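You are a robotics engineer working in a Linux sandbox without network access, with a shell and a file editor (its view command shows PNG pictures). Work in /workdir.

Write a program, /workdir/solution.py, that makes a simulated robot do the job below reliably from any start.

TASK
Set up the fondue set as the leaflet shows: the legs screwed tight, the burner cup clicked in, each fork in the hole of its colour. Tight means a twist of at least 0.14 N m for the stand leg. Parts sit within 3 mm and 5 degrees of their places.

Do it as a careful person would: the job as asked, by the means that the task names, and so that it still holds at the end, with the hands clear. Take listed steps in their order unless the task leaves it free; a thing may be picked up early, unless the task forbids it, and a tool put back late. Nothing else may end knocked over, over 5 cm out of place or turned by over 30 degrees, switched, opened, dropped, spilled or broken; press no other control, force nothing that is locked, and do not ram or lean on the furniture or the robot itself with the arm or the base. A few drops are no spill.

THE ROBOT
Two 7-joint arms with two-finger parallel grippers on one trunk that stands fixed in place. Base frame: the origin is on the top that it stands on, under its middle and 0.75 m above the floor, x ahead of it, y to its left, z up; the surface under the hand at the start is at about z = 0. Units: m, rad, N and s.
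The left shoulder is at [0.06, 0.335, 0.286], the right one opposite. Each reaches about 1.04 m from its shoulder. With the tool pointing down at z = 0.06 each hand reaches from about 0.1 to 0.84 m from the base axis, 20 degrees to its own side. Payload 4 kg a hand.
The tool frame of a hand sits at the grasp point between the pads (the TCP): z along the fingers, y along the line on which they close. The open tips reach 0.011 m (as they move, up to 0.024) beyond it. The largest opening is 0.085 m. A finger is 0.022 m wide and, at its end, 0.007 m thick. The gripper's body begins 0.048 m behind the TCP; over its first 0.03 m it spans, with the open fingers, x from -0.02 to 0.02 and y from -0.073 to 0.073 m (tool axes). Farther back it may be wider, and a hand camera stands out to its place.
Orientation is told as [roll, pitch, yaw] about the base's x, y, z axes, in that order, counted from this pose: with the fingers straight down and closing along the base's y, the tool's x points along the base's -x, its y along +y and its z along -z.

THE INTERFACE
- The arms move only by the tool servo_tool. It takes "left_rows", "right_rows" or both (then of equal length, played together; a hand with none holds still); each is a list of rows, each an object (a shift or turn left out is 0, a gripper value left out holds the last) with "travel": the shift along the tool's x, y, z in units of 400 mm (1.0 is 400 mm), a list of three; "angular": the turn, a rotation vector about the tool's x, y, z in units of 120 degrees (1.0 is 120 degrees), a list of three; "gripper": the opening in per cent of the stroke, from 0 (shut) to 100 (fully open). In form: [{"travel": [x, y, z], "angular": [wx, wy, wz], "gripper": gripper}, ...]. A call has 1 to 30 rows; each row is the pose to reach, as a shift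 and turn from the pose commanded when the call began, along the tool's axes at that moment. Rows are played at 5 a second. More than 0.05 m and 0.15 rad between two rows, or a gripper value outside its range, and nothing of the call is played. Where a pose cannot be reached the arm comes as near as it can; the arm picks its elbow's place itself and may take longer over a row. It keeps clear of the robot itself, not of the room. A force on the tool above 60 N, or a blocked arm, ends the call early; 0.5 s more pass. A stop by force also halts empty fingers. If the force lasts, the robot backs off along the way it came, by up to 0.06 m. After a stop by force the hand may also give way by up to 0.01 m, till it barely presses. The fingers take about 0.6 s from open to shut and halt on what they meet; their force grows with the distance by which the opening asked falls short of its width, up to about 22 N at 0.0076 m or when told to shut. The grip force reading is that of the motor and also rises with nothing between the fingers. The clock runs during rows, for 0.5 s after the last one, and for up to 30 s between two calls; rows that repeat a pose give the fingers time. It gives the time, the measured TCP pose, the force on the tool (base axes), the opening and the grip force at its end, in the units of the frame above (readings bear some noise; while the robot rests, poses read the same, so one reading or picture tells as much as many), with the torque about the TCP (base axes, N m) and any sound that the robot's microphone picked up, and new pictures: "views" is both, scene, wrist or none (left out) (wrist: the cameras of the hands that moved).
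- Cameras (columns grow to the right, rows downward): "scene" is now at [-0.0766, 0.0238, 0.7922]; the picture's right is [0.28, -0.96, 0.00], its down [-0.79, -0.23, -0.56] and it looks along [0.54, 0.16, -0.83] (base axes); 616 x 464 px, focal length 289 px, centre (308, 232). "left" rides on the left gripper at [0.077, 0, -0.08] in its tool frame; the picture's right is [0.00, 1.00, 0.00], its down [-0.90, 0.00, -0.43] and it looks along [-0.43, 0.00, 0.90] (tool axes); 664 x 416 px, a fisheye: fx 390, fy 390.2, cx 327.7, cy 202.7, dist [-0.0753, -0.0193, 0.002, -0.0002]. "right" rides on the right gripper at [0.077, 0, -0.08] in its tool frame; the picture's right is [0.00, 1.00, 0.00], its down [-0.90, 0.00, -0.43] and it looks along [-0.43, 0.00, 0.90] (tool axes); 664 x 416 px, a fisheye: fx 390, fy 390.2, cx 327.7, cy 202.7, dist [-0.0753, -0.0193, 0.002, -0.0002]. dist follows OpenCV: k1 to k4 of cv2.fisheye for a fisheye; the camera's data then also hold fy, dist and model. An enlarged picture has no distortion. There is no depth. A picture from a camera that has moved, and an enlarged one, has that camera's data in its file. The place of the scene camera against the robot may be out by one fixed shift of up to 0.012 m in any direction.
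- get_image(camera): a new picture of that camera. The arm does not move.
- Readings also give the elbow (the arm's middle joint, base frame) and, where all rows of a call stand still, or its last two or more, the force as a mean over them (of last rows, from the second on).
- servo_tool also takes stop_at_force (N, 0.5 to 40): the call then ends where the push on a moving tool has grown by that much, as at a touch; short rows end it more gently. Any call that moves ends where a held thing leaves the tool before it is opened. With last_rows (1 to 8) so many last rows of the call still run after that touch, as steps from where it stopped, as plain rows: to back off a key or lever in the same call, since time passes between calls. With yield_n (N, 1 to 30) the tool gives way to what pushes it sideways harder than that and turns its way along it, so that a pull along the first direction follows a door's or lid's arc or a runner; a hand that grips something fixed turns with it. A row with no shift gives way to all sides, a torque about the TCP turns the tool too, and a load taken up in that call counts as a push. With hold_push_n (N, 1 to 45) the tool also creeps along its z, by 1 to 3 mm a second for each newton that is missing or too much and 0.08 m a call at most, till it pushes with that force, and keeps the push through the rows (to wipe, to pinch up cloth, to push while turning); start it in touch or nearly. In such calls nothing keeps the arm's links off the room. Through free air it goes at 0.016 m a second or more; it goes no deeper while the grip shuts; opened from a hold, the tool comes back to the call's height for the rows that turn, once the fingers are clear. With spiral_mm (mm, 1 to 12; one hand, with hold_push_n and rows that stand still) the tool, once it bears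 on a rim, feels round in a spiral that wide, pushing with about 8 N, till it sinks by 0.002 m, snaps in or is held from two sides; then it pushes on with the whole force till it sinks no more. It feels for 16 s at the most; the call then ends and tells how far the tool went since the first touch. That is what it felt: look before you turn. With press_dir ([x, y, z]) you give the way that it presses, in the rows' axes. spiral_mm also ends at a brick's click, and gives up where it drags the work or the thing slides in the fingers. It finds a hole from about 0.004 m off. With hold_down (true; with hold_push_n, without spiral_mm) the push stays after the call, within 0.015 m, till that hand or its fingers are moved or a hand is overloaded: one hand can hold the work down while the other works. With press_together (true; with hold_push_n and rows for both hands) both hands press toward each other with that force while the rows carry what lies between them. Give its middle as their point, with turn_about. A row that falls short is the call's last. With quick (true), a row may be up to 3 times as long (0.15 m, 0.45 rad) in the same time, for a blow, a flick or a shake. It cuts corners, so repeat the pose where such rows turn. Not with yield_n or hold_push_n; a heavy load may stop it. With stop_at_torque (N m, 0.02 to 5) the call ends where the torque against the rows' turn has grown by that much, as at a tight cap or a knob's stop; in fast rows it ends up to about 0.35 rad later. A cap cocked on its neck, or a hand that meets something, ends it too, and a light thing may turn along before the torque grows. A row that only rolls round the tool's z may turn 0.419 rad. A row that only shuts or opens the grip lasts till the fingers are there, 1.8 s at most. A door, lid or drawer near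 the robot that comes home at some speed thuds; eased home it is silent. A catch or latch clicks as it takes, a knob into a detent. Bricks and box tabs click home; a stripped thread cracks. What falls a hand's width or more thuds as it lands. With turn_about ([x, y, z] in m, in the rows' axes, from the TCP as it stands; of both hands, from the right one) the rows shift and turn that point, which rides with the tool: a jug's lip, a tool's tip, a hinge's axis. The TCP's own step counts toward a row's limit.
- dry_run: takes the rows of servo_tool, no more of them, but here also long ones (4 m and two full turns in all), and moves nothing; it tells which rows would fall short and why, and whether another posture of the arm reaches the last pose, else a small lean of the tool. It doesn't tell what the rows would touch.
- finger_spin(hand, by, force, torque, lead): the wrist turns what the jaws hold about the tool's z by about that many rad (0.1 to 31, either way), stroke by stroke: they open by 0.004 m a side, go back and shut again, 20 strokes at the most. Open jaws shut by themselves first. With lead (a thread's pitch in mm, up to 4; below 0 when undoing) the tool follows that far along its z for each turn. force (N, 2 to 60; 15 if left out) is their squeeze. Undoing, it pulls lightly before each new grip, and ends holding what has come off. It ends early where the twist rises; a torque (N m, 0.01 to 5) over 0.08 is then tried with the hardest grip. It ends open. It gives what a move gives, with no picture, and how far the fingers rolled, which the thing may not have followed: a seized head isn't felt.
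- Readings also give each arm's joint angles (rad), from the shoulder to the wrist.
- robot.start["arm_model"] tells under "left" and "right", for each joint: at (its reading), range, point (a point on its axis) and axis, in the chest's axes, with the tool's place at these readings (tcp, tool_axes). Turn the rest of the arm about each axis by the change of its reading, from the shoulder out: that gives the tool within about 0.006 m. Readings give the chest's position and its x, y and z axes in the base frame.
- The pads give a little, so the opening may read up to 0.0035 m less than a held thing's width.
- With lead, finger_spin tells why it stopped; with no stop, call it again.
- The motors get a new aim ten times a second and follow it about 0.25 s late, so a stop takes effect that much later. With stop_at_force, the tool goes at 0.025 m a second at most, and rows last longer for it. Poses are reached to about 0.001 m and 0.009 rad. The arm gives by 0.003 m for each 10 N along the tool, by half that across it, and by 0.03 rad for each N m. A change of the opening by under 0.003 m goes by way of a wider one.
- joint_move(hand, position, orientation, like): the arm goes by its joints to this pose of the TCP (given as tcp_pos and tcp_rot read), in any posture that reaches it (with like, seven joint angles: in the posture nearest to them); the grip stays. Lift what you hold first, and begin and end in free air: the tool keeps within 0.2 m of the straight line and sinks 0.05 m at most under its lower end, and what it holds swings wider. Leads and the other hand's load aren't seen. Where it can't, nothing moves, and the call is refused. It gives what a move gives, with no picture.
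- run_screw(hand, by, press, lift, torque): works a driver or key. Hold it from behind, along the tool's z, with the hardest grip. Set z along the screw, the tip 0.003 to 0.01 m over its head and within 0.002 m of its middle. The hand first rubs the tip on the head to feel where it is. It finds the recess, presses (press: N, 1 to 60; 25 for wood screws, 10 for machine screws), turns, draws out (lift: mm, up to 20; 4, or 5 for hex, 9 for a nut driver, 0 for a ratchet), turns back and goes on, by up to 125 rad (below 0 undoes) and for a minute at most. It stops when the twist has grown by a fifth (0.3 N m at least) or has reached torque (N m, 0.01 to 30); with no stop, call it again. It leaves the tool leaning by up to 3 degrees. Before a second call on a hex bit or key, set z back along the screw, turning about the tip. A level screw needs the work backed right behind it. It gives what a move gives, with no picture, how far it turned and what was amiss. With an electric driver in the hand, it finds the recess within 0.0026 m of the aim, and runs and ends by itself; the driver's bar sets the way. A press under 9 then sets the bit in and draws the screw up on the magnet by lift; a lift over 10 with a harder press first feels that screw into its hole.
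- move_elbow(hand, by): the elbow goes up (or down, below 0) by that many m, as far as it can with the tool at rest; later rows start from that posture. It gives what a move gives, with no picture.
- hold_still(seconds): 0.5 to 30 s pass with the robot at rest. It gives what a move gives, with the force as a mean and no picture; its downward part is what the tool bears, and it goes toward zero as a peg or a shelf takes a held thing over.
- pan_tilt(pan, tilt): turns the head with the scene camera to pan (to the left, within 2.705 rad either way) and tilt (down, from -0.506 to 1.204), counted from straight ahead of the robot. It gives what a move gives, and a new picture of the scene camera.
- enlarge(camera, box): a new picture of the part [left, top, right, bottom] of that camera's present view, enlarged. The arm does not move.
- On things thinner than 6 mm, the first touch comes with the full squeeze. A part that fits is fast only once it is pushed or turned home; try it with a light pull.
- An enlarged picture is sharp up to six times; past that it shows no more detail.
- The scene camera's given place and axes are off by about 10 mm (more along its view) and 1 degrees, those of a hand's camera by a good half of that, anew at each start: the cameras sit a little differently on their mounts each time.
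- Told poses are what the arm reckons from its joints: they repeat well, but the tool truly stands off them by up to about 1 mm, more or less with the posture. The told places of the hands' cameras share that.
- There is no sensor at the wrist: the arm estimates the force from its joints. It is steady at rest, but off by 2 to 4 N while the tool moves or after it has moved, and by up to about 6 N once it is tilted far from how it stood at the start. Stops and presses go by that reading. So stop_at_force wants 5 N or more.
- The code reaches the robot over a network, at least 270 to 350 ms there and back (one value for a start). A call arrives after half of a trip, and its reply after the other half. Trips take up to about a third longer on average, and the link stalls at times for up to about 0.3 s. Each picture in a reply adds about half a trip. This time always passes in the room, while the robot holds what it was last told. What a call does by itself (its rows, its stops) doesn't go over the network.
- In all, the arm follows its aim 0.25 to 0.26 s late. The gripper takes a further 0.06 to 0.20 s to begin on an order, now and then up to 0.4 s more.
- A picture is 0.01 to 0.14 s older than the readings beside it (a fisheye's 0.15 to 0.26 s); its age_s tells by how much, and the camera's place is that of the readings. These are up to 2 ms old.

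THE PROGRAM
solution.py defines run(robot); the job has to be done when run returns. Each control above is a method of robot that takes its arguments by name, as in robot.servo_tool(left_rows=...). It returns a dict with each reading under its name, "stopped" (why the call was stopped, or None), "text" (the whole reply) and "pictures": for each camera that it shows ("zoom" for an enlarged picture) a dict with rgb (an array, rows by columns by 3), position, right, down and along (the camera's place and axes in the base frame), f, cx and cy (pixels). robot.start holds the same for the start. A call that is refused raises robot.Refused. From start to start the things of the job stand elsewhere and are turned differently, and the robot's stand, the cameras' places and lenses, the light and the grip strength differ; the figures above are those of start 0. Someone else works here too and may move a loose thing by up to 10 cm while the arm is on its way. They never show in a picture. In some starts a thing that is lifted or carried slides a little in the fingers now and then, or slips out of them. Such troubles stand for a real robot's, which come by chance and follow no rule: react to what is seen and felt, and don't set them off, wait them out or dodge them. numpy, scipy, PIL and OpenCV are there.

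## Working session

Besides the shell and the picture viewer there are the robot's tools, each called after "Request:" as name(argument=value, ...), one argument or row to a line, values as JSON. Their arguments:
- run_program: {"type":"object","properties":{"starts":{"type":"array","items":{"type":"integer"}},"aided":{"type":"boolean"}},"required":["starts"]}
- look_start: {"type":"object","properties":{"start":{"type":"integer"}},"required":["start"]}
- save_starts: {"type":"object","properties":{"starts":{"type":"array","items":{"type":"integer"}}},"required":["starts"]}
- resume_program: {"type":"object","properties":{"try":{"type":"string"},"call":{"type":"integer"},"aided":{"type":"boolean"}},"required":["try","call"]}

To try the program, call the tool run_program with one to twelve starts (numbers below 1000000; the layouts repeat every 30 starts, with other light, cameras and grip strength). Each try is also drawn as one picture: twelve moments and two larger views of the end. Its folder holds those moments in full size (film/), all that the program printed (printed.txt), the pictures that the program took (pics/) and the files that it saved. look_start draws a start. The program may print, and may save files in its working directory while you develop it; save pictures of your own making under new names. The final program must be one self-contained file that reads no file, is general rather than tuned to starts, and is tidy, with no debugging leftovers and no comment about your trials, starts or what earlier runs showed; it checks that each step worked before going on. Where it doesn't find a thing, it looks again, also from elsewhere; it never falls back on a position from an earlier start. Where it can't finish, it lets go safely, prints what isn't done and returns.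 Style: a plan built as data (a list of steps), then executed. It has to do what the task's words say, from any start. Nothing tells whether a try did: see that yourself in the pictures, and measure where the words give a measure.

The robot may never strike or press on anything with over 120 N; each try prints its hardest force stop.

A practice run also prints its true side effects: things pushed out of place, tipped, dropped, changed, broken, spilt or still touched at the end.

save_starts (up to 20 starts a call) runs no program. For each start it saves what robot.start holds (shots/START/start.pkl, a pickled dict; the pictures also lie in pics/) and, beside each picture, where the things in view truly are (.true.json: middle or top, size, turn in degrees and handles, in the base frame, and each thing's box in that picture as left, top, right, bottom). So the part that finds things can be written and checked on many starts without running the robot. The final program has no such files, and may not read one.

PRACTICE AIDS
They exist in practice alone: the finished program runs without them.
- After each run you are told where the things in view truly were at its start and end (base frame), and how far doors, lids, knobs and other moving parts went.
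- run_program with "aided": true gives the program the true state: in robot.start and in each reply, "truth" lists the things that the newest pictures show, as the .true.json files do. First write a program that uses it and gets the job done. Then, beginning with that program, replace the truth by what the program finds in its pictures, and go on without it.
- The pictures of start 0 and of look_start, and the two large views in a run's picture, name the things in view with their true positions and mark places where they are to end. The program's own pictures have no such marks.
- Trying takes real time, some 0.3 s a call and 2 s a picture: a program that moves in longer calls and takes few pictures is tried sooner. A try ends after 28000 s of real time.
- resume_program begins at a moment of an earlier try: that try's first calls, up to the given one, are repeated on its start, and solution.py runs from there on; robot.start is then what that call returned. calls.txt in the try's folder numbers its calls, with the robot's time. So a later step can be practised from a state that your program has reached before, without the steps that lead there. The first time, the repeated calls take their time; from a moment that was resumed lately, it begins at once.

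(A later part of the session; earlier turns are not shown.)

```bash
cd /workdir; cat src/g_job.py
```

```text
# ------------------------------------------------------------------------------ the job

@dataclass
class Step:
    action: Callable
    text: str
    part: str = None
    kind: Kind = None
    place: np.ndarray = None    # in the board's frame; for a fork, from its hole


THREAD_PITCH, THREAD_LENGTH = 0.001, 0.004
NIP_GRIP = 27       # N; so gripped, a leg's foot prises the fingers apart at 0.3 to 0.5 N m, which spares the thread
FULL_SQUEEZE = 0.0076   # how far the opening asked falls short of a thing's width at the hardest grip
TOUCH, KNOCK = 7, 12    # N; the forces that end a move that is meant to touch, and one that is not
SURE = 0.75             # a part that is made out this well needs no second look
SURVEY = [(0.47, 0.38), (0.16, 0.4), (0.16, 0.12)]     # x, and y out from the board's middle


class Job:
    def __init__(self, robot, plan):
        self.link = Link(robot)
        self.hands = [Hand(self.link, name) for name in ("left", "right")]
        eye = camera_pose(robot.start["pictures"]["scene"])
        self.head = Lens(self.link, "scene", eye, [0.01, 0.01, 0.02] + [0.012] * 3)
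        self.steps = [step for step in plan if step.part]
        self.parts = {step.part: Part(step.part, step.kind) for step in self.steps}
        self.bench = Bench(list(self.parts.values()))
        self.parked = {hand: resting(hand, Obstacles([MAST])) for hand in self.hands}
        self.load, self.banned, self.rolled = None, [], 0.0

    # -- getting about

    def other(self, hand):
        return self.hands[hand is self.hands[0]]

    def solids(self, hand, *without, planning=True):
        """What is in a hand's way; for planning, the other arm is taken to be parked."""
        other = self.other(hand)
        arm = other.solids(self.parked[other].posture if planning else other.posture)
        return self.bench.solids(*without) + self.bench.room + [MAST] + arm

    def obstacles(self, hand, *without):
        return Obstacles(self.solids(hand, *without))

    def route(self, choice):
        hand, load = choice.hand, self.load
        balls, without = gripper_balls(hand.opening), []
        if load and load.hand is hand:
            balls, without = np.vstack([balls, carried(load.held, load.part.kind.balls())]), [load.part]
        solids = self.solids(hand, *without, planning=False) + [SLAB, TABLE]
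        goal = hand.arm.settle(choice.posture, choice.waiting)
        return hand.route(goal, balls, solids, 0.02) or hand.route(goal, balls, solids, 0.008)

    def travel(self, choice):
        hand = choice.hand
        if np.abs(hand.posture - choice.posture).max() < 0.25 and apart(hand.pose, choice.waiting)[0] < 0.02:
            hand.go(choice.waiting)
        elif way := self.route(choice):
            for posture in way:
                hand.swing(posture)
        else:
            raise Setback(f"no free way for the {hand.name} hand")

    def park(self, hand):
        if np.linalg.norm(hand.pose[:3, 3] - self.parked[hand].tool[:3, 3]) > 0.02:
            self.parked[hand] = resting(hand, Obstacles(self.bench.room + [MAST]))
            self.travel(self.parked[hand])

    def bring(self, choice):
        self.park(self.other(choice.hand))
        self.travel(choice)

    def view(self, hands, target, distance, seen_from):
        """A picture of the table round a point, from a side from which it has not been seen."""
        choices = [best_view(hand, target, distance, self.solids(hand), seen_from) for hand in hands]
        choice = min(filter(None, choices), key=lambda choice: choice.cost, default=None)
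        if choice is None:
            return None
        self.bring(choice)
        seen_from.append(choice.tool)
        return choice.hand.look_wide()

    # -- finding things

    def find_board(self):
        """Find the board with the head's camera; if need be, move the arms away and turn the head."""
        data = self.link.robot.start["pictures"]["scene"]
        for pan in (0.0, 0.35, -0.35, None):
            if self.bench.find_board(Picture(data, self.head, camera_pose(data))):
                return
            if pan is None:
                raise Setback("the board and the leaflet were not found")
            for hand in self.hands:
                self.park(hand)
            data = self.link.call("pan_tilt", pan=pan, tilt=0.95)["pictures"]["scene"]

    def survey(self, step):
        """Find the board, fit the hands' cameras to it, and look the table over for the parts."""
        self.find_board()
        pictures = []
        for hand, side in zip(self.hands, (1, -1)):
            hand.grip(0.05)
            seen_from, fits = [], 0
            while fits < 2:
                if len(seen_from) == 5:
                    raise Setback(f"the {hand.name} camera does not show the board clearly")
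                picture = self.view([hand], apply(self.bench.board.pose, [0, -0.04, 0.02]), 0.24, seen_from)
                if picture is None:
                    raise Setback(f"the {hand.name} hand cannot get over the board")
                if self.bench.calibrate(pictures + [picture]):
                    pictures.append(picture)
                    fits += 1
            hand.grip(STROKE)
            for picture in pictures[-2:]:
                self.bench.search(picture, self.unsure())
            for target in self.lookouts(side):
                if picture := self.unsure() and self.view([hand], target, 0.33, []):
                    self.bench.search(picture, self.unsure())
        seen_from, holder = [], apply(self.bench.board.pose, np.mean(HOLES, axis=0) + HOLDER_TOP * Z)
        while not self.bench.read_holes(pictures):
            pictures.append(len(seen_from) < 3 and self.view(self.hands, holder, 0.13, seen_from))
            if not pictures[-1]:
                raise Setback("the colours of the holes cannot be made out")
        for part in self.bench.lost():
            part.lost_at = self.bench.board.pose[:3, 3]
        self.find_lost()
        self.bench.note_rack()

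    def unsure(self):
        return [part for part in self.bench.parts if part.sure < SURE]

    def lookouts(self, side):
        return [np.array([x, self.bench.board.pose[1, 3] - 0.04 + side * y, 0]) for x, y in SURVEY]

    def views(self, target, distance, seen_from, count):
        return [picture for _ in range(count) if (picture := self.view(self.hands, target, distance, seen_from))]

    def look_for(self, parts, target, distance, seen_from):
        """Look for some parts round a point; for those that have fallen, from several sides."""
        fallen = [part for part in parts if part.fallen]
        pictures = self.views(target, distance, seen_from, 3 if fallen else 1)
        for picture in pictures:
            self.bench.search(picture, parts)
        for part in fallen:
            self.bench.locate(pictures, part, target)
            if 0 < part.sure < SURE:    # a doubtful find counts only if it shows again from other sides
                first = part.middle()
                near = first * [1, 1, 0]
                self.bench.locate(self.views(near, 0.24, [picture.carrier for picture in pictures], 3), part, near)
                if part.sure < (0.6 if np.linalg.norm(part.middle() - first) < 0.01 else SURE):
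                    part.pose, part.sure = None, 0.0

    def find_lost(self):
        """Look for each part whose place is not known: where it last was, then everywhere."""
        seen_from = {}
        for distance in (0.28, 0.33, 0.2):
            everywhere = [apply(self.bench.board.pose, [0, -0.04, 0]), *self.lookouts(1), *self.lookouts(-1)]
            for target in [part.lost_at for part in self.bench.lost()] * 2 + everywhere:
                if self.bench.lost():
                    self.look_for(self.bench.lost(), target, distance, seen_from.setdefault(tuple(target), []))
            for part in self.bench.lost():
                part.fallen = True
        if self.bench.lost():
            raise Hopeless(f"the {self.bench.lost()[0].name} was not found")

    def check_board(self):
        """Look at the board from above, in case that it has been moved."""
        seen_from = []
        for distance in (0.26, 0.3, 0.34):
            picture = self.view(self.hands, apply(self.bench.board.pose, [0, -0.04, 0.04]), distance, seen_from)
            if picture and self.bench.track_board([picture]) is not None:
                return
        raise Hopeless("the board was not found again")

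    # -- taking hold

    def choose_carry(self, part, goals):
        """The best grasp by either hand; of parts that are alike, one that has fallen is taken, or the handiest."""
        best, handiest, limit = None, part, 20 if goals else 40
        twins = [twin for twin in self.bench.parts if twin.kind is part.kind and not twin.fitted] or [part]
        for twin in [twin for twin in twins if twin.fallen] or twins:
            for hand in sorted(self.hands, key=lambda hand: np.linalg.norm(hand.pose[:3, 3] - twin.middle())):
                if choice := best_carry(hand, twin, goals, self.obstacles(hand, twin), self.banned, limit):
                    best, handiest, limit = choice, twin, choice.cost
        part.pose, handiest.pose = handiest.pose, part.pose
        part.fallen, handiest.fallen = handiest.fallen, part.fallen
        return best

    def reach(self, part, choose):
        """Bring open fingers round a part, by the grasp that choose() gives. Returns the hand and its hold."""
        for _ in range(6):
            self.find_lost()
            choice = choose()
            if choice is None:
                self.banned.clear()
                raise Awkward(f"no way was found to take hold of the {part.name}")
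            hand, hold, planned = choice.hand, choice.hold, part.pose
            if part.fallen:     # should it not work from this side, the next attempt takes another
                self.banned.append((hand, choice.tool))
            hand.grip(hold.width + hold.slack)
            self.bring(choice)
            if part.fitted:
                self.bench.track_board([hand.look_wide()])
            else:
                self.bench.review(hand.look_wide(), part)
            if self.bench.lost():
                continue
            part.pose = part.kind.turned_like(part.pose, planned)
            grasp = inverse(planned) @ choice.tool
            distance, angle = apart(part.pose, planned)
            if distance > 0.01 or angle > 0.1:
                continue
            if not pick_choices(hand, part, hold, part.pose @ grasp, self.obstacles(hand, part)):
                continue
            points = part.kind.points(inverse(grasp))
            clear = fingertip(hold.width) - points[np.abs(points[:, 0]) < 0.02, 2].min() + 0.01
            hand.go(part.pose @ grasp @ shift(z=-clear), 0.015)
            if not self.bench.pinpoint(hand.look(part.kind.points(part.pose)), part) and not part.fitted:
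                hand.go(choice.waiting)
                continue
            tool = part.pose @ grasp
            hand.go(tool @ shift(z=-clear))
            if not hand.ease(tool, 9):
                self.banned.append((hand, tool))
                raise Setback(f"the fingers met something on their way to the {part.name}")
            hand.steady(tool)
            return hand, hold
        raise Setback(f"the {part.name} does not stay where it is seen")

    def clasp(self, part, choose):
        """Close the fingers on a part."""
        hand, hold = self.reach(part, choose)
        tool = hand.pose
        hand.grip(0)
        if not -0.003 < hand.opening - hold.width < (0.006 if part.fallen else 0.003):
            self.banned.append((hand, tool))
            if hand.opening < hold.width / 2:
                part.lose()
            hand.grip(hold.width + hold.slack)
            raise Setback(f"the fingers did not close on the {part.name}")
        return Load(hand, part, hold, inverse(hand.pose) @ part.pose)

    def take(self, part, goals):
        """Take hold of a part so that it can be brought to one of the poses that goals() gives."""
        self.load = self.clasp(part, lambda: self.choose_carry(part, goals()))
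        return self.load.hand

    def pick(self, part, goals):
        """Take hold of a part and lift it."""
        hand = self.take(part, goals)
        tool, rise = hand.pose, rise_from(part.kind, part.pose)
        way = [raised(tool, 0.015)]
        if part.fallen:
            balls = np.vstack([carried(part.pose, part.kind.balls()), carried(tool, gripper_balls(hand.opening))])
            aside = way_out(balls + [0, 0, 0.003, 0], rise, self.obstacles(hand, part))
            way = [raised(tool, 0.003), raised(shift(*aside) @ tool, 0.003), raised(shift(*aside) @ tool, rise)]
        part.pose = None
        came = all(hand.ease(pose, KNOCK) for pose in way)
        self.check_hold()
        if not came:
            self.banned.append((hand, tool))
            hand.ease(frame([*hand.pose[:2, 3], tool[2, 3]], tool[:3, :3]), TOUCH)
            self.let_go()
            raise Setback(f"the {part.name} does not come up")
        hand.go(raised(way[-1], tool[2, 3] + rise - way[-1][2, 3]), 0.015)
        self.check_hold()

    def check_hold(self):
        if self.load.slipped():
            raise Setback(f"the {self.load.part.name} has slipped from the fingers")

    # -- putting down

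    def look_in_hand(self, points=()):
        """Measure the held part anew. Returns the pictures, which also show the given points."""
        load = self.load
        hand, part = load.hand, load.part
        self.check_hold()
        pictures = [hand.look_wide(), hand.look(np.vstack([part.kind.points(hand.pose @ load.held), *points]))]
        held = self.bench.in_hand(pictures, part, load.held)
        if held is None:
            raise Setback(f"the {part.name} is not seen in the fingers as it was taken")
        load.held = held
        for picture in pictures:
            picture.fingers += [solid.at(hand.pose @ held) for solid in part.kind.solids]
        return pictures

    def aim(self, place):
        """Look at the held part and the board together. Returns the tool pose that seats the part."""
        load = self.load
        kind, seat = load.part.kind, self.bench.board.pose @ place
        near = np.linalg.norm((load.hand.pose @ load.held - seat)[:3, 3]) < kind.depth + 0.02
        for _ in range(2):
            board = self.bench.track_board(self.look_in_hand(apply(seat, dots(15, 1000 * kind.depth)) if near else []))
            if board is not None:
                return kind.turned_like(board @ place, load.hand.pose @ load.held) @ inverse(load.held)
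            self.link.call("hold_still", seconds=0.5)
        raise Setback("the board is not where it was")

    def carry_over(self, place):
        """Bring the held part over its place. Returns the tool pose that seats it."""
        load = self.load
        hand, kind = load.hand, load.part.kind
        for _ in range(4):
            choice = best_place(load, kind.turns(self.bench.board.pose @ place), self.obstacles(hand))
            if choice is None:
                raise Setback(f"the {load.part.name} cannot be put in as it is held")
            self.bring(choice)
            tool = self.aim(place)
            distance, angle = apart(tool, choice.tool)
            if distance < 0.006 and angle < 0.08:
                return tool
        raise Setback(f"the {load.part.name} keeps moving in the fingers")

    def lower(self, tool, step=0.002):
        """Lower the held part till it touches. Returns how far over the given pose the tool then is."""
        hand = self.load.hand
        hand.slide(raised(hand.pose, tool[2, 3] - hand.pose[2, 3] - 0.01), step, stop_at_force=TOUCH)
        return hand.pose[2, 3] - tool[2, 3]

    def insert(self, place):
        """Put the held part into its place; if it lands on the rim, look again, or feel for the place."""
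        hand, kind = self.load.hand, self.load.part.kind
        tool, hover = self.carry_over(place), kind.depth + 0.008
        step = 0.002 if kind.depth < 0.03 else 0.004
        for attempt in range(4):
            for _ in range(3):
                if not hand.ease(raised(tool, hover), KNOCK):
                    raise Setback(f"the {self.load.part.name} met something over its place")
                before, tool = tool, self.aim(place)
                if apart(tool, before)[0] < 0.0015:
                    break
            hand.steady(raised(tool, hover))
            short = self.lower(tool, step)
            if short > kind.play and (attempt or kind in FORKS):
                hand.rows([{}] * 5, hold_push_n=8, spiral_mm=4, press_dir=(-hand.pose[2, :3]).tolist())
                short = self.lower(tool, step)
            self.check_hold()
            if -0.007 < short < kind.play or not hand.ease(raised(hand.pose, hover - short), KNOCK):
                return
        raise Setback(f"the {self.load.part.name} does not go into its place")

    def let_go(self):
        """Open the fingers a little and draw them away from the part that they held."""
        load, self.load = self.load, None
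        hand = load.hand
        load.part.pose, load.part.sure = hand.pose @ load.held, 0.0
        hand.grip(load.hold.loosened())
        hand.go(backed(hand.pose), 0.012)
        return hand

    def confirm(self, hand, part, place, leeway=0.003):
        """Make sure that a part sits in its place; if it does not seem to, look from other sides too."""
        points, seen_from = part.kind.points(part.pose), [hand.pose]
        picture, part.fallen = hand.look_wide(), False
        while picture and not self.bench.sits([picture, hand.look(points)], part, place, leeway):
            picture = len(seen_from) < 3 and self.view([hand], points.mean(0), 0.17, seen_from)
        if not part.fitted:
            if not part.sure:
                part.lose(fallen=True)
            raise Setback(f"the {part.name} does not sit in its place")

    def free_places(self, kind, rest):
        """For each free spot of the table, the handiest first, the poses in which a part may rest there."""
        bench = self.bench
        spots = apply(bench.board.pose, [-0.07, -0.04, 0]) + lattice(0.04, 0.2 * X, 0.5 * Y)
        size = np.linalg.norm(kind.points(rest)[:, :2], axis=1).max()
        obstacles = Obstacles(bench.solids() + bench.room)
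        gaps = obstacles.gaps(np.c_[spots + 0.01 * Z, np.full(len(spots), size)], 0.08)
        reaches = np.min([np.linalg.norm(spots[:, :2] - hand.arm.shoulder[:2], axis=1) for hand in self.hands], axis=0)
        costs = 2 * np.abs(reaches - 0.38) + 0.3 * np.linalg.norm(spots - bench.board.pose[:3, 3], axis=1) - 5 * gaps
        return [[shift(*spots[k]) @ turn(Z, yaw) @ rest for yaw in around(12)]
                for k in np.argsort(costs)[:60] if gaps[k] > 0.01]

    def choose_spot(self):
        """How to put the held part down on the table: as it rests, or else as nearly so as the hand can turn it."""
        load = self.load
        kind, obstacles = load.part.kind, {hand: self.obstacles(hand) for hand in self.hands}
        tipped = [kind.laid(turn(axis, tilt) @ DOWN @ load.held)
                  for axis in (Y, X) for tilt in np.arange(-1.2, 1.21, 0.08)]
        for rest in [kind.on_table(), *sorted(tipped, key=lambda pose: abs(lean(pose) - lean(kind.on_table())))]:
            for goals in self.free_places(kind, rest):
                goals = [goal for goal in goals if lean(goal) < 0.1
                         or any(approachable(hand, kind, goal, obstacles[hand]) for hand in self.hands)]
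                if goals and (choice := best_place(load, goals, obstacles[load.hand])) and self.route(choice):
                    return choice
        raise Hopeless(f"there is no free spot for the {load.part.name}")

    def set_aside(self):
        """Put the held part down on a free spot of the table."""
        load = self.load
        for _ in range(3):
            choice, held, steady = self.choose_spot(), load.held, False
            self.bring(choice)
            with suppress(Setback):
                self.look_in_hand()
                steady = apart(held, load.held)[1] < 0.1
            if steady or held is load.held:
                break
        self.check_hold()
        load.hand.go(raised(choice.tool, 0.05))
        self.lower(raised(choice.tool, -0.004), 0.003)
        self.let_go()
        part = load.part
        part.pose, part.fallen = choice.tool @ held, False
        part.lost_at = part.middle() * [1, 1, 0]
        if not steady or np.abs((part.pose - part.kind.on_table())[2]).max() > 0.001:
            part.lose(fallen=True)

    # -- the steps' actions

    def place(self, step):
        return shift(*self.bench.holes.get(step.kind, np.zeros(3))) @ step.place

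    def relay(self, part):
        """Move a part to where it is easier to take."""
        try:
            self.pick(part, lambda: sum(self.free_places(part.kind, part.kind.on_table())[:24:4], []))
        except Awkward:
            self.pick(part, list)
        self.set_aside()

    def put(self, part, place):
        """Bring a part to a place on the board, and keep hold of it."""
        part.fitted = False
        for _ in range(3):
            with suppress(Awkward):
                self.pick(part, lambda: part.kind.turns(self.bench.board.pose @ place))
                self.insert(place)
                return
            self.relay(part)
        raise Setback(f"the {part.name} is still awkward to take")

    def fit(self, step):
        """Put a part into its place."""
        part = self.parts[step.part]
        self.put(part, step.place)
        self.confirm(self.let_go(), part, step.place)

    def plant(self, step):
        """Put a fork into its hole. One that hangs in the hole is not drawn out, as its tines would catch."""
        part, place = self.parts[step.part], self.place(step)
        self.find_lost()
        if lean(part.pose) < 0.3 and np.linalg.norm((part.pose - self.bench.board.pose @ place)[:2, 3]) < 0.02:
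            hand = self.take(part, lambda: [part.pose])
            self.lower(raised(hand.pose, place[2, 3] - part.pose[2, 3]))
        else:
            self.put(part, place)
        self.confirm(self.let_go(), part, place, 0.005)

    def click(self, step):
        """Put a part in and press it till it clicks."""
        part = self.parts[step.part]
        self.link.heard.clear()
        self.put(part, step.place)
        hand = self.load.hand
        for force in (15, 30):
            if "snap" not in self.link.heard:
                hand.rows([{}] * 8, hold_push_n=force, press_dir=(-hand.pose[2, :3]).tolist())
        clicked = "snap" in self.link.heard
        self.confirm(self.let_go(), part, step.place)
        if not clicked:
            raise Setback(f"the {part.name} did not click")

    def stand(self, step):
        """Stand a leg on its stud."""
        part, place = self.parts[step.part], raised(step.place, THREAD_LENGTH)
        self.put(part, place)
        self.confirm(self.let_go(), part, place, 0.005)
        self.rolled = 0.0

    def on_stud(self, step):
        """Whether a step's leg stands on its stud, screwed down or not."""
        self.find_lost()
        part = self.parts[step.part]
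        part.fitted = apart(part.pose, self.bench.board.pose @ step.place)[0] < 0.008 and lean(part.pose) < 0.2
        return part.fitted

    def cheapest_grasp(self, best, part):
        return cheapest([best(hand, part, self.obstacles(hand, part)) for hand in self.hands])

    def screw(self, step):
        """Spin a leg down its thread, till the twist rises or it has had more than all its turns."""
        part, turns = self.parts[step.part], 2 * math.pi * THREAD_LENGTH / THREAD_PITCH
        if not self.on_stud(step):
            self.stand(step)
        hand = self.clasp(part, lambda: self.cheapest_grasp(best_spin, part)).hand
        for _ in range(8):
            reply = self.link.call("finger_spin", hand=hand.name, by=float(np.clip(turns + 6 - self.rolled, 3, 31)),
                                   force=22, torque=0.2, lead=1000 * THREAD_PITCH)
            self.rolled += reply["fingers rolled"]
            if self.rolled > turns + (-1 if reply["stopped"] else 5):
                break
        hand.go(backed(hand.pose), 0.012)
        self.rolled = min(self.rolled, turns) - 2 * math.pi     # a repeated step gives it one more turn at least
        self.confirm(hand, part, step.place)

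    def nip(self, hand, part, squeeze):
        """Grip a leg's foot and swing round it. True if the leg stood fast, and so prised the fingers apart."""
        way = swung(part, hand.pose)
        hand.grip(FOOT.width - squeeze)
        openings = [hand.opening]
        for before, after in zip(way, way[1:]):
            hand.nudge(inverse(before) @ after)
            openings.append(hand.opening)
        hand.grip(FOOT.width + FOOT.slack)
        hand.nudge(inverse(way[-1]) @ way[0])
        return (openings - np.minimum.accumulate(openings)).max() > 0.0007

    def tighten(self, step):
        """Turn a leg by its foot, on whose flats the fingers act as a spanner, till it has stood fast twice."""
        part = self.parts[step.part]
        if not self.on_stud(step):
            self.screw(step)
        hand = self.clasp(part, lambda: self.cheapest_grasp(best_nip, part)).hand
        squeeze, fast = FULL_SQUEEZE * NIP_GRIP / float(hand.reading("grasp_force")), 0
        hand.grip(FOOT.width + FOOT.slack)
        for _ in range(5):
            if fast < 2:
                fast += self.nip(hand, part, squeeze)
        hand.go(backed(hand.pose), 0.012)
        self.confirm(hand, part, step.place)
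        if fast < 2:
            raise Setback(f"the {part.name} did not come tight")

    def inspect(self, step):
        """Look the set over from several sides, and put back what has left its place."""
        doubtful, seen_from = [done for done in self.steps if done.kind in (LID, *FORKS)], []
        while doubtful and len(seen_from) < 4:
            picture = self.view(self.hands, apply(self.bench.board.pose, [0, -0.09, 0.15]), 0.17, seen_from)
            if picture is None:
                break
            doubtful = [done for done in doubtful
                        if not self.bench.sits([picture], self.parts[done.part], self.place(done), 0.005)]
        for done in doubtful:
            print(f"The {done.part} has left its place.")
            self.do(done)

    def withdraw(self, step=None):
        """Clear both hands away."""
        for hand in self.hands:
            self.park(hand)

    # -- when something has gone wrong

    def recover(self):
        """Get back to empty hands in free air."""
        if load := self.load:
            hand, part = load.hand, load.part
            hand.grip(0)
            pose = hand.pose @ load.held
            if load.slipped():
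                part.pose, self.load = pose, None
                part.lose(fallen=True)
            elif hand.ease(raised(hand.pose, max(rise_from(part.kind, pose), 0)), KNOCK):
                self.set_aside()
            else:
                self.let_go()
        for hand in self.hands:
            gap = self.obstacles(hand).gaps(carried(hand.pose, gripper_balls(hand.opening))).min()
            if hand.pose[2, 3] < TRAVEL_HEIGHT + 0.02 or gap < 0.015:
                hand.ease(backed(hand.pose), 15)

    def look_afresh(self, step):
        """After several setbacks, trust neither the board's place nor how the step's part rests."""
        self.check_board()
        part = self.parts.get(step.part)
        if part and part.pose is not None and not part.fitted:
            part.lose(fallen=True)

    def do(self, step):
        """Carry a step out; after a setback, begin it anew."""
        for attempt in range(8):
            try:
                if attempt:
                    self.recover()
                if attempt > 1 and self.bench.holes:
                    self.look_afresh(step)
                step.action(self, step)
                self.banned.clear()
                return
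            except (Setback, ValueError, cv2.error) as setback:     # the last two: a picture with nothing to fit
                print(f"Setback ({step.text}): {setback}.")
        raise Hopeless("it failed too often")

    def give_up(self):
        """Put down what is held, on a free spot or else right where it is, and clear the hands away."""
        with suppress(Setback, Hopeless):
            self.recover()
        with suppress(Setback):
            if self.load:
                self.lower(shift(), 0.004)
                self.let_go()
            self.withdraw()
```

```bash
cd /workdir; cat src/e_plan.py; cat src/h_run.py
```

```text
# ------------------------------------------------------------------------------ choosing grasps

TRAVEL_HEIGHT = 0.125   # what is carried stays above this, and so above every loose part
SLAB = box((-2, 2), (-2, 2), (-1, TRAVEL_HEIGHT - 0.025))
NIP = 0.85              # how far the hand swings round a leg to tighten it: from any flat of its foot to the next
TILTS = (0.0, 0.2, -0.2, 0.38, -0.38, 0.55, -0.55, 0.75, -0.75)
STEEP_TILTS = (0.66, -0.66, 0.88, -0.88, 1.02, -1.02, 1.15, -1.15, 1.3, -1.3)


@dataclass
class Choice:
    """A tool pose at a part, and the posture in which the hand waits near it."""
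    cost: float
    hand: Hand
    tool: np.ndarray
    waiting: np.ndarray
    posture: np.ndarray
    hold: Hold = None


@dataclass
class Load:
    """A part in a hand, and its pose in the tool's axes."""
    hand: Hand
    part: Part
    hold: Hold
    held: np.ndarray

    def slipped(self):
        """Whether the fingers have shut on nothing; a part that has only slid may be held by a thinner spot."""
        return self.hand.opening < 0.0015


def backed(tool, least=0.09):
    """The tool drawn back along its axis, to where its camera sees what it worked on."""
    rise = max(-tool[2, 2], 0.5)
    return tool @ shift(z=-min(max(least, (TRAVEL_HEIGHT + 0.025 - tool[2, 3]) / rise), 0.24))


def between(a, b):
    return [frame(a[:3, 3] + k * (b[:3, 3] - a[:3, 3]), a[:3, :3]) for k in (0.12, 0.27, 0.45, 0.7, 1.0)]


def rise_from(kind, pose):
    """How far a part is lifted to be carried off, or held over its place."""
    lowest = kind.points(pose)[:, 2].min()
    return max(TRAVEL_HEIGHT + 0.015 - lowest, kind.depth + 0.035 if lean(pose) < 1 else 0)


def rate(hand, hold, tool, waiting, other, balls, obstacles):
    """Choices for a tool pose that is reached from one pose and left for another."""
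    postures, costs = hand.options([waiting, tool, other], obstacles)
    if not len(costs):
        return []
    gap = 1.0
    for pose in [tool] + between(tool, waiting) + between(tool, other):
        gap = min(gap, obstacles.gaps(carried(pose, balls), 0.02).min())
        if gap < 0.001:
            return []
    costs = costs + 120 * max(0.014 - gap, 0)
    return [Choice(costs[k], hand, tool, waiting, postures[k], hold) for k in np.argsort(costs)[:8]]


def pick_choices(hand, part, hold, tool, obstacles):
    balls = gripper_balls(hold.width + hold.slack)
    own = Obstacles(part.solids() + [TABLE])
    if min(own.gaps(carried(pose, balls)).min() for pose in [tool] + between(tool, backed(tool))[:2]) < 0.0008:
        return []
    return rate(hand, hold, tool, backed(tool), raised(tool, rise_from(part.kind, part.pose)), balls, obstacles)


def place_choices(hand, hold, tool, rise, obstacles):
    balls = gripper_balls(hold.loosened())
    if (carried(tool, balls) @ [0, 0, 1, -1]).min() < 0 or tool[2, 2] > -0.15:    # in the table, or nearly level
        return []
    return rate(hand, hold, tool, raised(tool, rise), backed(tool), balls, obstacles)


def effort(postures, other):
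    """What it costs to go from each of some postures to another."""
    way = np.abs(np.asarray(postures) - other)
    return 0.12 * way.max(-1) + 0.1 * way[..., :6].sum(-1)


def strain(part, tool, righting):
    """What speaks against a grasp, by how the tool slants against the vertical and against the part's axis."""
    tilt, slant = np.arccos(np.clip(-tool[:3, 2] @ np.c_[Z, part.pose[:3, 2]], -1, 1))
    camera_under = tool[:3, 0] @ part.pose[:3, 2] < 0     # once the part is upright
    if part.kind in (LEG, *FORKS) and lean(part.pose) > 1:
        return 2.0 * abs(slant - 1.22) + 3.0 * abs(tool[2, 1]) + 3.0 * camera_under
    return 5.0 * slant + 2.0 * camera_under if righting else 1.5 * (tilt + slant)


def ways_to_hold(part, goals):
    """The holds and tilts worth trying: more of them if the part has fallen, or is not yet to go on the board."""
    kind, fitting = part.kind, any(goal[2, 3] > 0.015 for goal in goals)
    usual = fitting and not part.fallen
    return product([kind.hold] if usual or (fitting and kind in FORKS) else [kind.hold, *kind.spares],
                   TILTS if usual else TILTS + STEEP_TILTS)


def best_carry(hand, part, goals, obstacles, banned, limit):
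    """The cheapest grasp, under a cost limit, with which the hand can bring the part to one of some poses.
    With no poses given, it is the grasp that allows the part to be turned the farthest towards upright."""
    kind, best, known = part.kind, None, {}
    for hold, tool in ((hold, tool) for hold, tilt in ways_to_hold(part, goals) for tool in grasps(part, hold, tilt)):
        extra = strain(part, tool, not goals) + 3.0 * (hold is not kind.hold)
        if extra >= limit or any(hand is h and apart(tool, pose)[1] < 0.14 for h, pose in banned):
            continue
        picks = pick_choices(hand, part, hold, tool, obstacles)
        if not picks or picks[0].cost + extra >= limit:
            continue
        places = [] if goals else [Choice(0.0, hand, tool, tool, hand.posture)]
        for end in goals:
            pose = end @ inverse(part.pose) @ tool
            key = hold.loosened(), (np.round(pose, 3) + 0.0).tobytes()
            if key not in known:
                known[key] = place_choices(hand, hold, pose, rise_from(kind, end), obstacles)
            places += known[key]
        if not places:
            continue
        postures, costs = np.array([c.posture for c in places]), np.array([c.cost for c in places])
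        for pick in picks:
            pick.cost += extra + effort(hand.posture, pick.posture) + (costs + effort(postures, pick.posture)).min()
            if pick.cost < limit:
                best, limit = pick, pick.cost
    return best


def way_out(balls, rise, obstacles):
    """The least shift across the table after which some balls can be lifted past what is over them."""
    least = min(obstacles.gaps(balls).min(), 0) - 0.002
    for distance in (0.0, 0.02, 0.04, 0.07, 0.11, 0.16):
        for aside in np.unique(np.round(distance * spin(Z, around(36))[:, 0], 6), axis=0):
            way = np.vstack([np.linspace(0 * aside, aside, 30), np.linspace(aside, aside + rise * Z, 25)])
            if all(obstacles.gaps(balls + np.r_[point, 0]).min() > least for point in way):
                return aside
    return np.zeros(3)


def cheapest(choices, usable=bool):
    ranked = sorted(filter(None, choices), key=lambda choice: choice.cost + effort(choice.hand.posture, choice.posture))
    return next(filter(usable, ranked), None)


def best_place(load, goals, obstacles):
    """The cheapest way for a hand to bring the part that it holds to one of some poses."""
    rise = rise_from(load.part.kind, goals[0])
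    return cheapest([choice for goal in goals
                     for choice in place_choices(load.hand, load.hold, goal @ inverse(load.held), rise, obstacles)])


def approachable(hand, kind, pose, obstacles):
    """Whether a hand can come at a part from its top end, once the part has toppled from a pose."""
    spot = shift(*kind.points(pose).mean(0)[:2], 0.03) @ turn(Z, heading(pose[:, 2])) @ turn(Y, 0.75)
    tools = [spot @ turn(Z, roll) @ DOWN for roll in (0, math.pi)]
    balls = gripper_balls(kind.hold.loosened())
    return any(rate(hand, kind.hold, tool, backed(tool), raised(tool, 0.14), balls, obstacles) for tool in tools)


def best_spin(hand, part, obstacles):
    """The cheapest grasp along the part's axis in which the arm has room for rolling both ways."""
    def usable(choice):
        postures = hand.options([choice.tool @ turn(Z, roll) for roll in (0, -1, 1)], obstacles)[0]
        return len(postures) and np.abs(postures - choice.posture).max(1).min() < 0.6

    hold = part.kind.hold
    return cheapest([choice for tool in grasps(part, hold, 0.0)
                     for choice in pick_choices(hand, part, hold, tool, obstacles)], usable)


def swung(part, tool):
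    """The poses through which the tool passes as it swings round a leg."""
    return [part.pose @ turn(Z, -angle) @ inverse(part.pose) @ tool for angle in np.linspace(0, NIP, 6)]


def best_nip(hand, part, obstacles):
    """The cheapest slanting grasp of a leg's foot in which the hand has room to swing round the leg."""
    def usable(choice):
        way = swung(part, choice.tool)
        gaps = [obstacles.gaps(carried(pose, gripper_balls(FOOT.width + FOOT.slack))).min() for pose in way]
        return min(gaps) > 0.003 and hand.can_follow(choice.posture, [choice.waiting, *way], obstacles)

    return cheapest([choice for tilt in (0.52, -0.52, 0.7, -0.7) for tool in grasps(part, FOOT, tilt)
                     for choice in pick_choices(hand, part, FOOT, tool, obstacles)], usable)


def best_view(hand, target, distance, solids, seen_from=()):
    """The cheapest pose from which the hand's camera sees a point, from a new side if it can."""
    obstacles, balls, choices = Obstacles(solids + [SLAB]), gripper_balls(STROKE), []
    for tilt in (0.0, 0.25, -0.25, 0.5, -0.5, 0.75, -0.75):
        for yaw in around(12):
            tool = shift(*target) @ turn(Z, yaw) @ turn(Y, tilt) @ DOWN @ shift(z=-distance)
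            extra = 2.5 * abs(tilt) + sum(3 * max(1.6 - apart(tool, other)[1], 0) for other in seen_from)
            if choices and extra > choices[0].cost:
                continue
            postures, costs = hand.options([tool], obstacles)
            if not len(costs) or obstacles.gaps(carried(tool, balls)).min() < 0.025:
                continue
            eye = (tool @ hand.lens.mount.pose)[:3, 3]
            costs = costs + extra + effort(postures, hand.posture) + 4 * ~unhidden(target[None] + 0.03 * Z, eye, solids)
            choices.append(Choice(costs.min(), hand, tool, tool, postures[costs.argmin()]))
            choices.sort(key=lambda choice: choice.cost)
    return choices[0] if choices else None


def resting(hand, obstacles):
    """A pose high over the arm's own side of the table, where it is out of the other's way."""
    choices = []
    for roll in around(4):
        tool = shift(0.5, hand.arm.shoulder[1], 0.68) @ turn(Y, -1.0) @ turn(Z, roll) @ DOWN
        choices += [Choice(cost, hand, tool, tool, posture) for posture, cost in zip(*hand.options([tool], obstacles))]
    return cheapest(choices)


# ------------------------------------------------------------------------------ the plan

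PLAN = [
    Step(Job.survey, "find the board and the parts"),
    *[Step(action, f"{verb} the {nth} leg", f"{nth} leg", LEG, shift(*stud) @ shift(z=BOARD_TOP))
      for nth, stud in zip(("first", "second", "third"), STUDS)
      for action, verb in ((Job.stand, "put on"), (Job.screw, "screw down"), (Job.tighten, "tighten"))],
    Step(Job.click, "click the burner cup in", "burner cup", CUP, shift(z=BOARD_TOP)),
    Step(Job.fit, "put the fuel tin into the cup", "fuel tin", TIN, shift(z=0.022)),
    Step(Job.fit, "put the damper on the tin", "damper", DAMPER, shift(z=0.053)),
    Step(Job.fit, "put the pot ring on the legs", "pot ring", RING, shift(z=0.098)),
    Step(Job.fit, "put the pot on the ring", "pot", POT, shift(z=0.105) @ turn(Z, math.radians(110))),
    Step(Job.fit, "put the crock into the pot", "crock", CROCK, shift(z=0.12)),
    Step(Job.fit, "put the lid on", "lid", LID, shift(z=0.172)),
    *[Step(Job.plant, f"put the {kind.name} into its hole", kind.name, kind, shift(z=HOLDER_TOP - kind.depth))
      for kind in FORKS],
    Step(Job.inspect, "look the set over"),
    Step(Job.withdraw, "clear the hands away"),
]


def run(robot):
    cv2.setNumThreads(1)
    job = Job(robot, PLAN)
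    for done, step in enumerate(PLAN):
        try:
            job.do(step)
        except Hopeless as reason:
            job.give_up()
            print(f"Stopped: {reason}. Not done: " + "; ".join(step.text for step in PLAN[done:]) + ".")
            return
    print("The fondue set is set up.")
```

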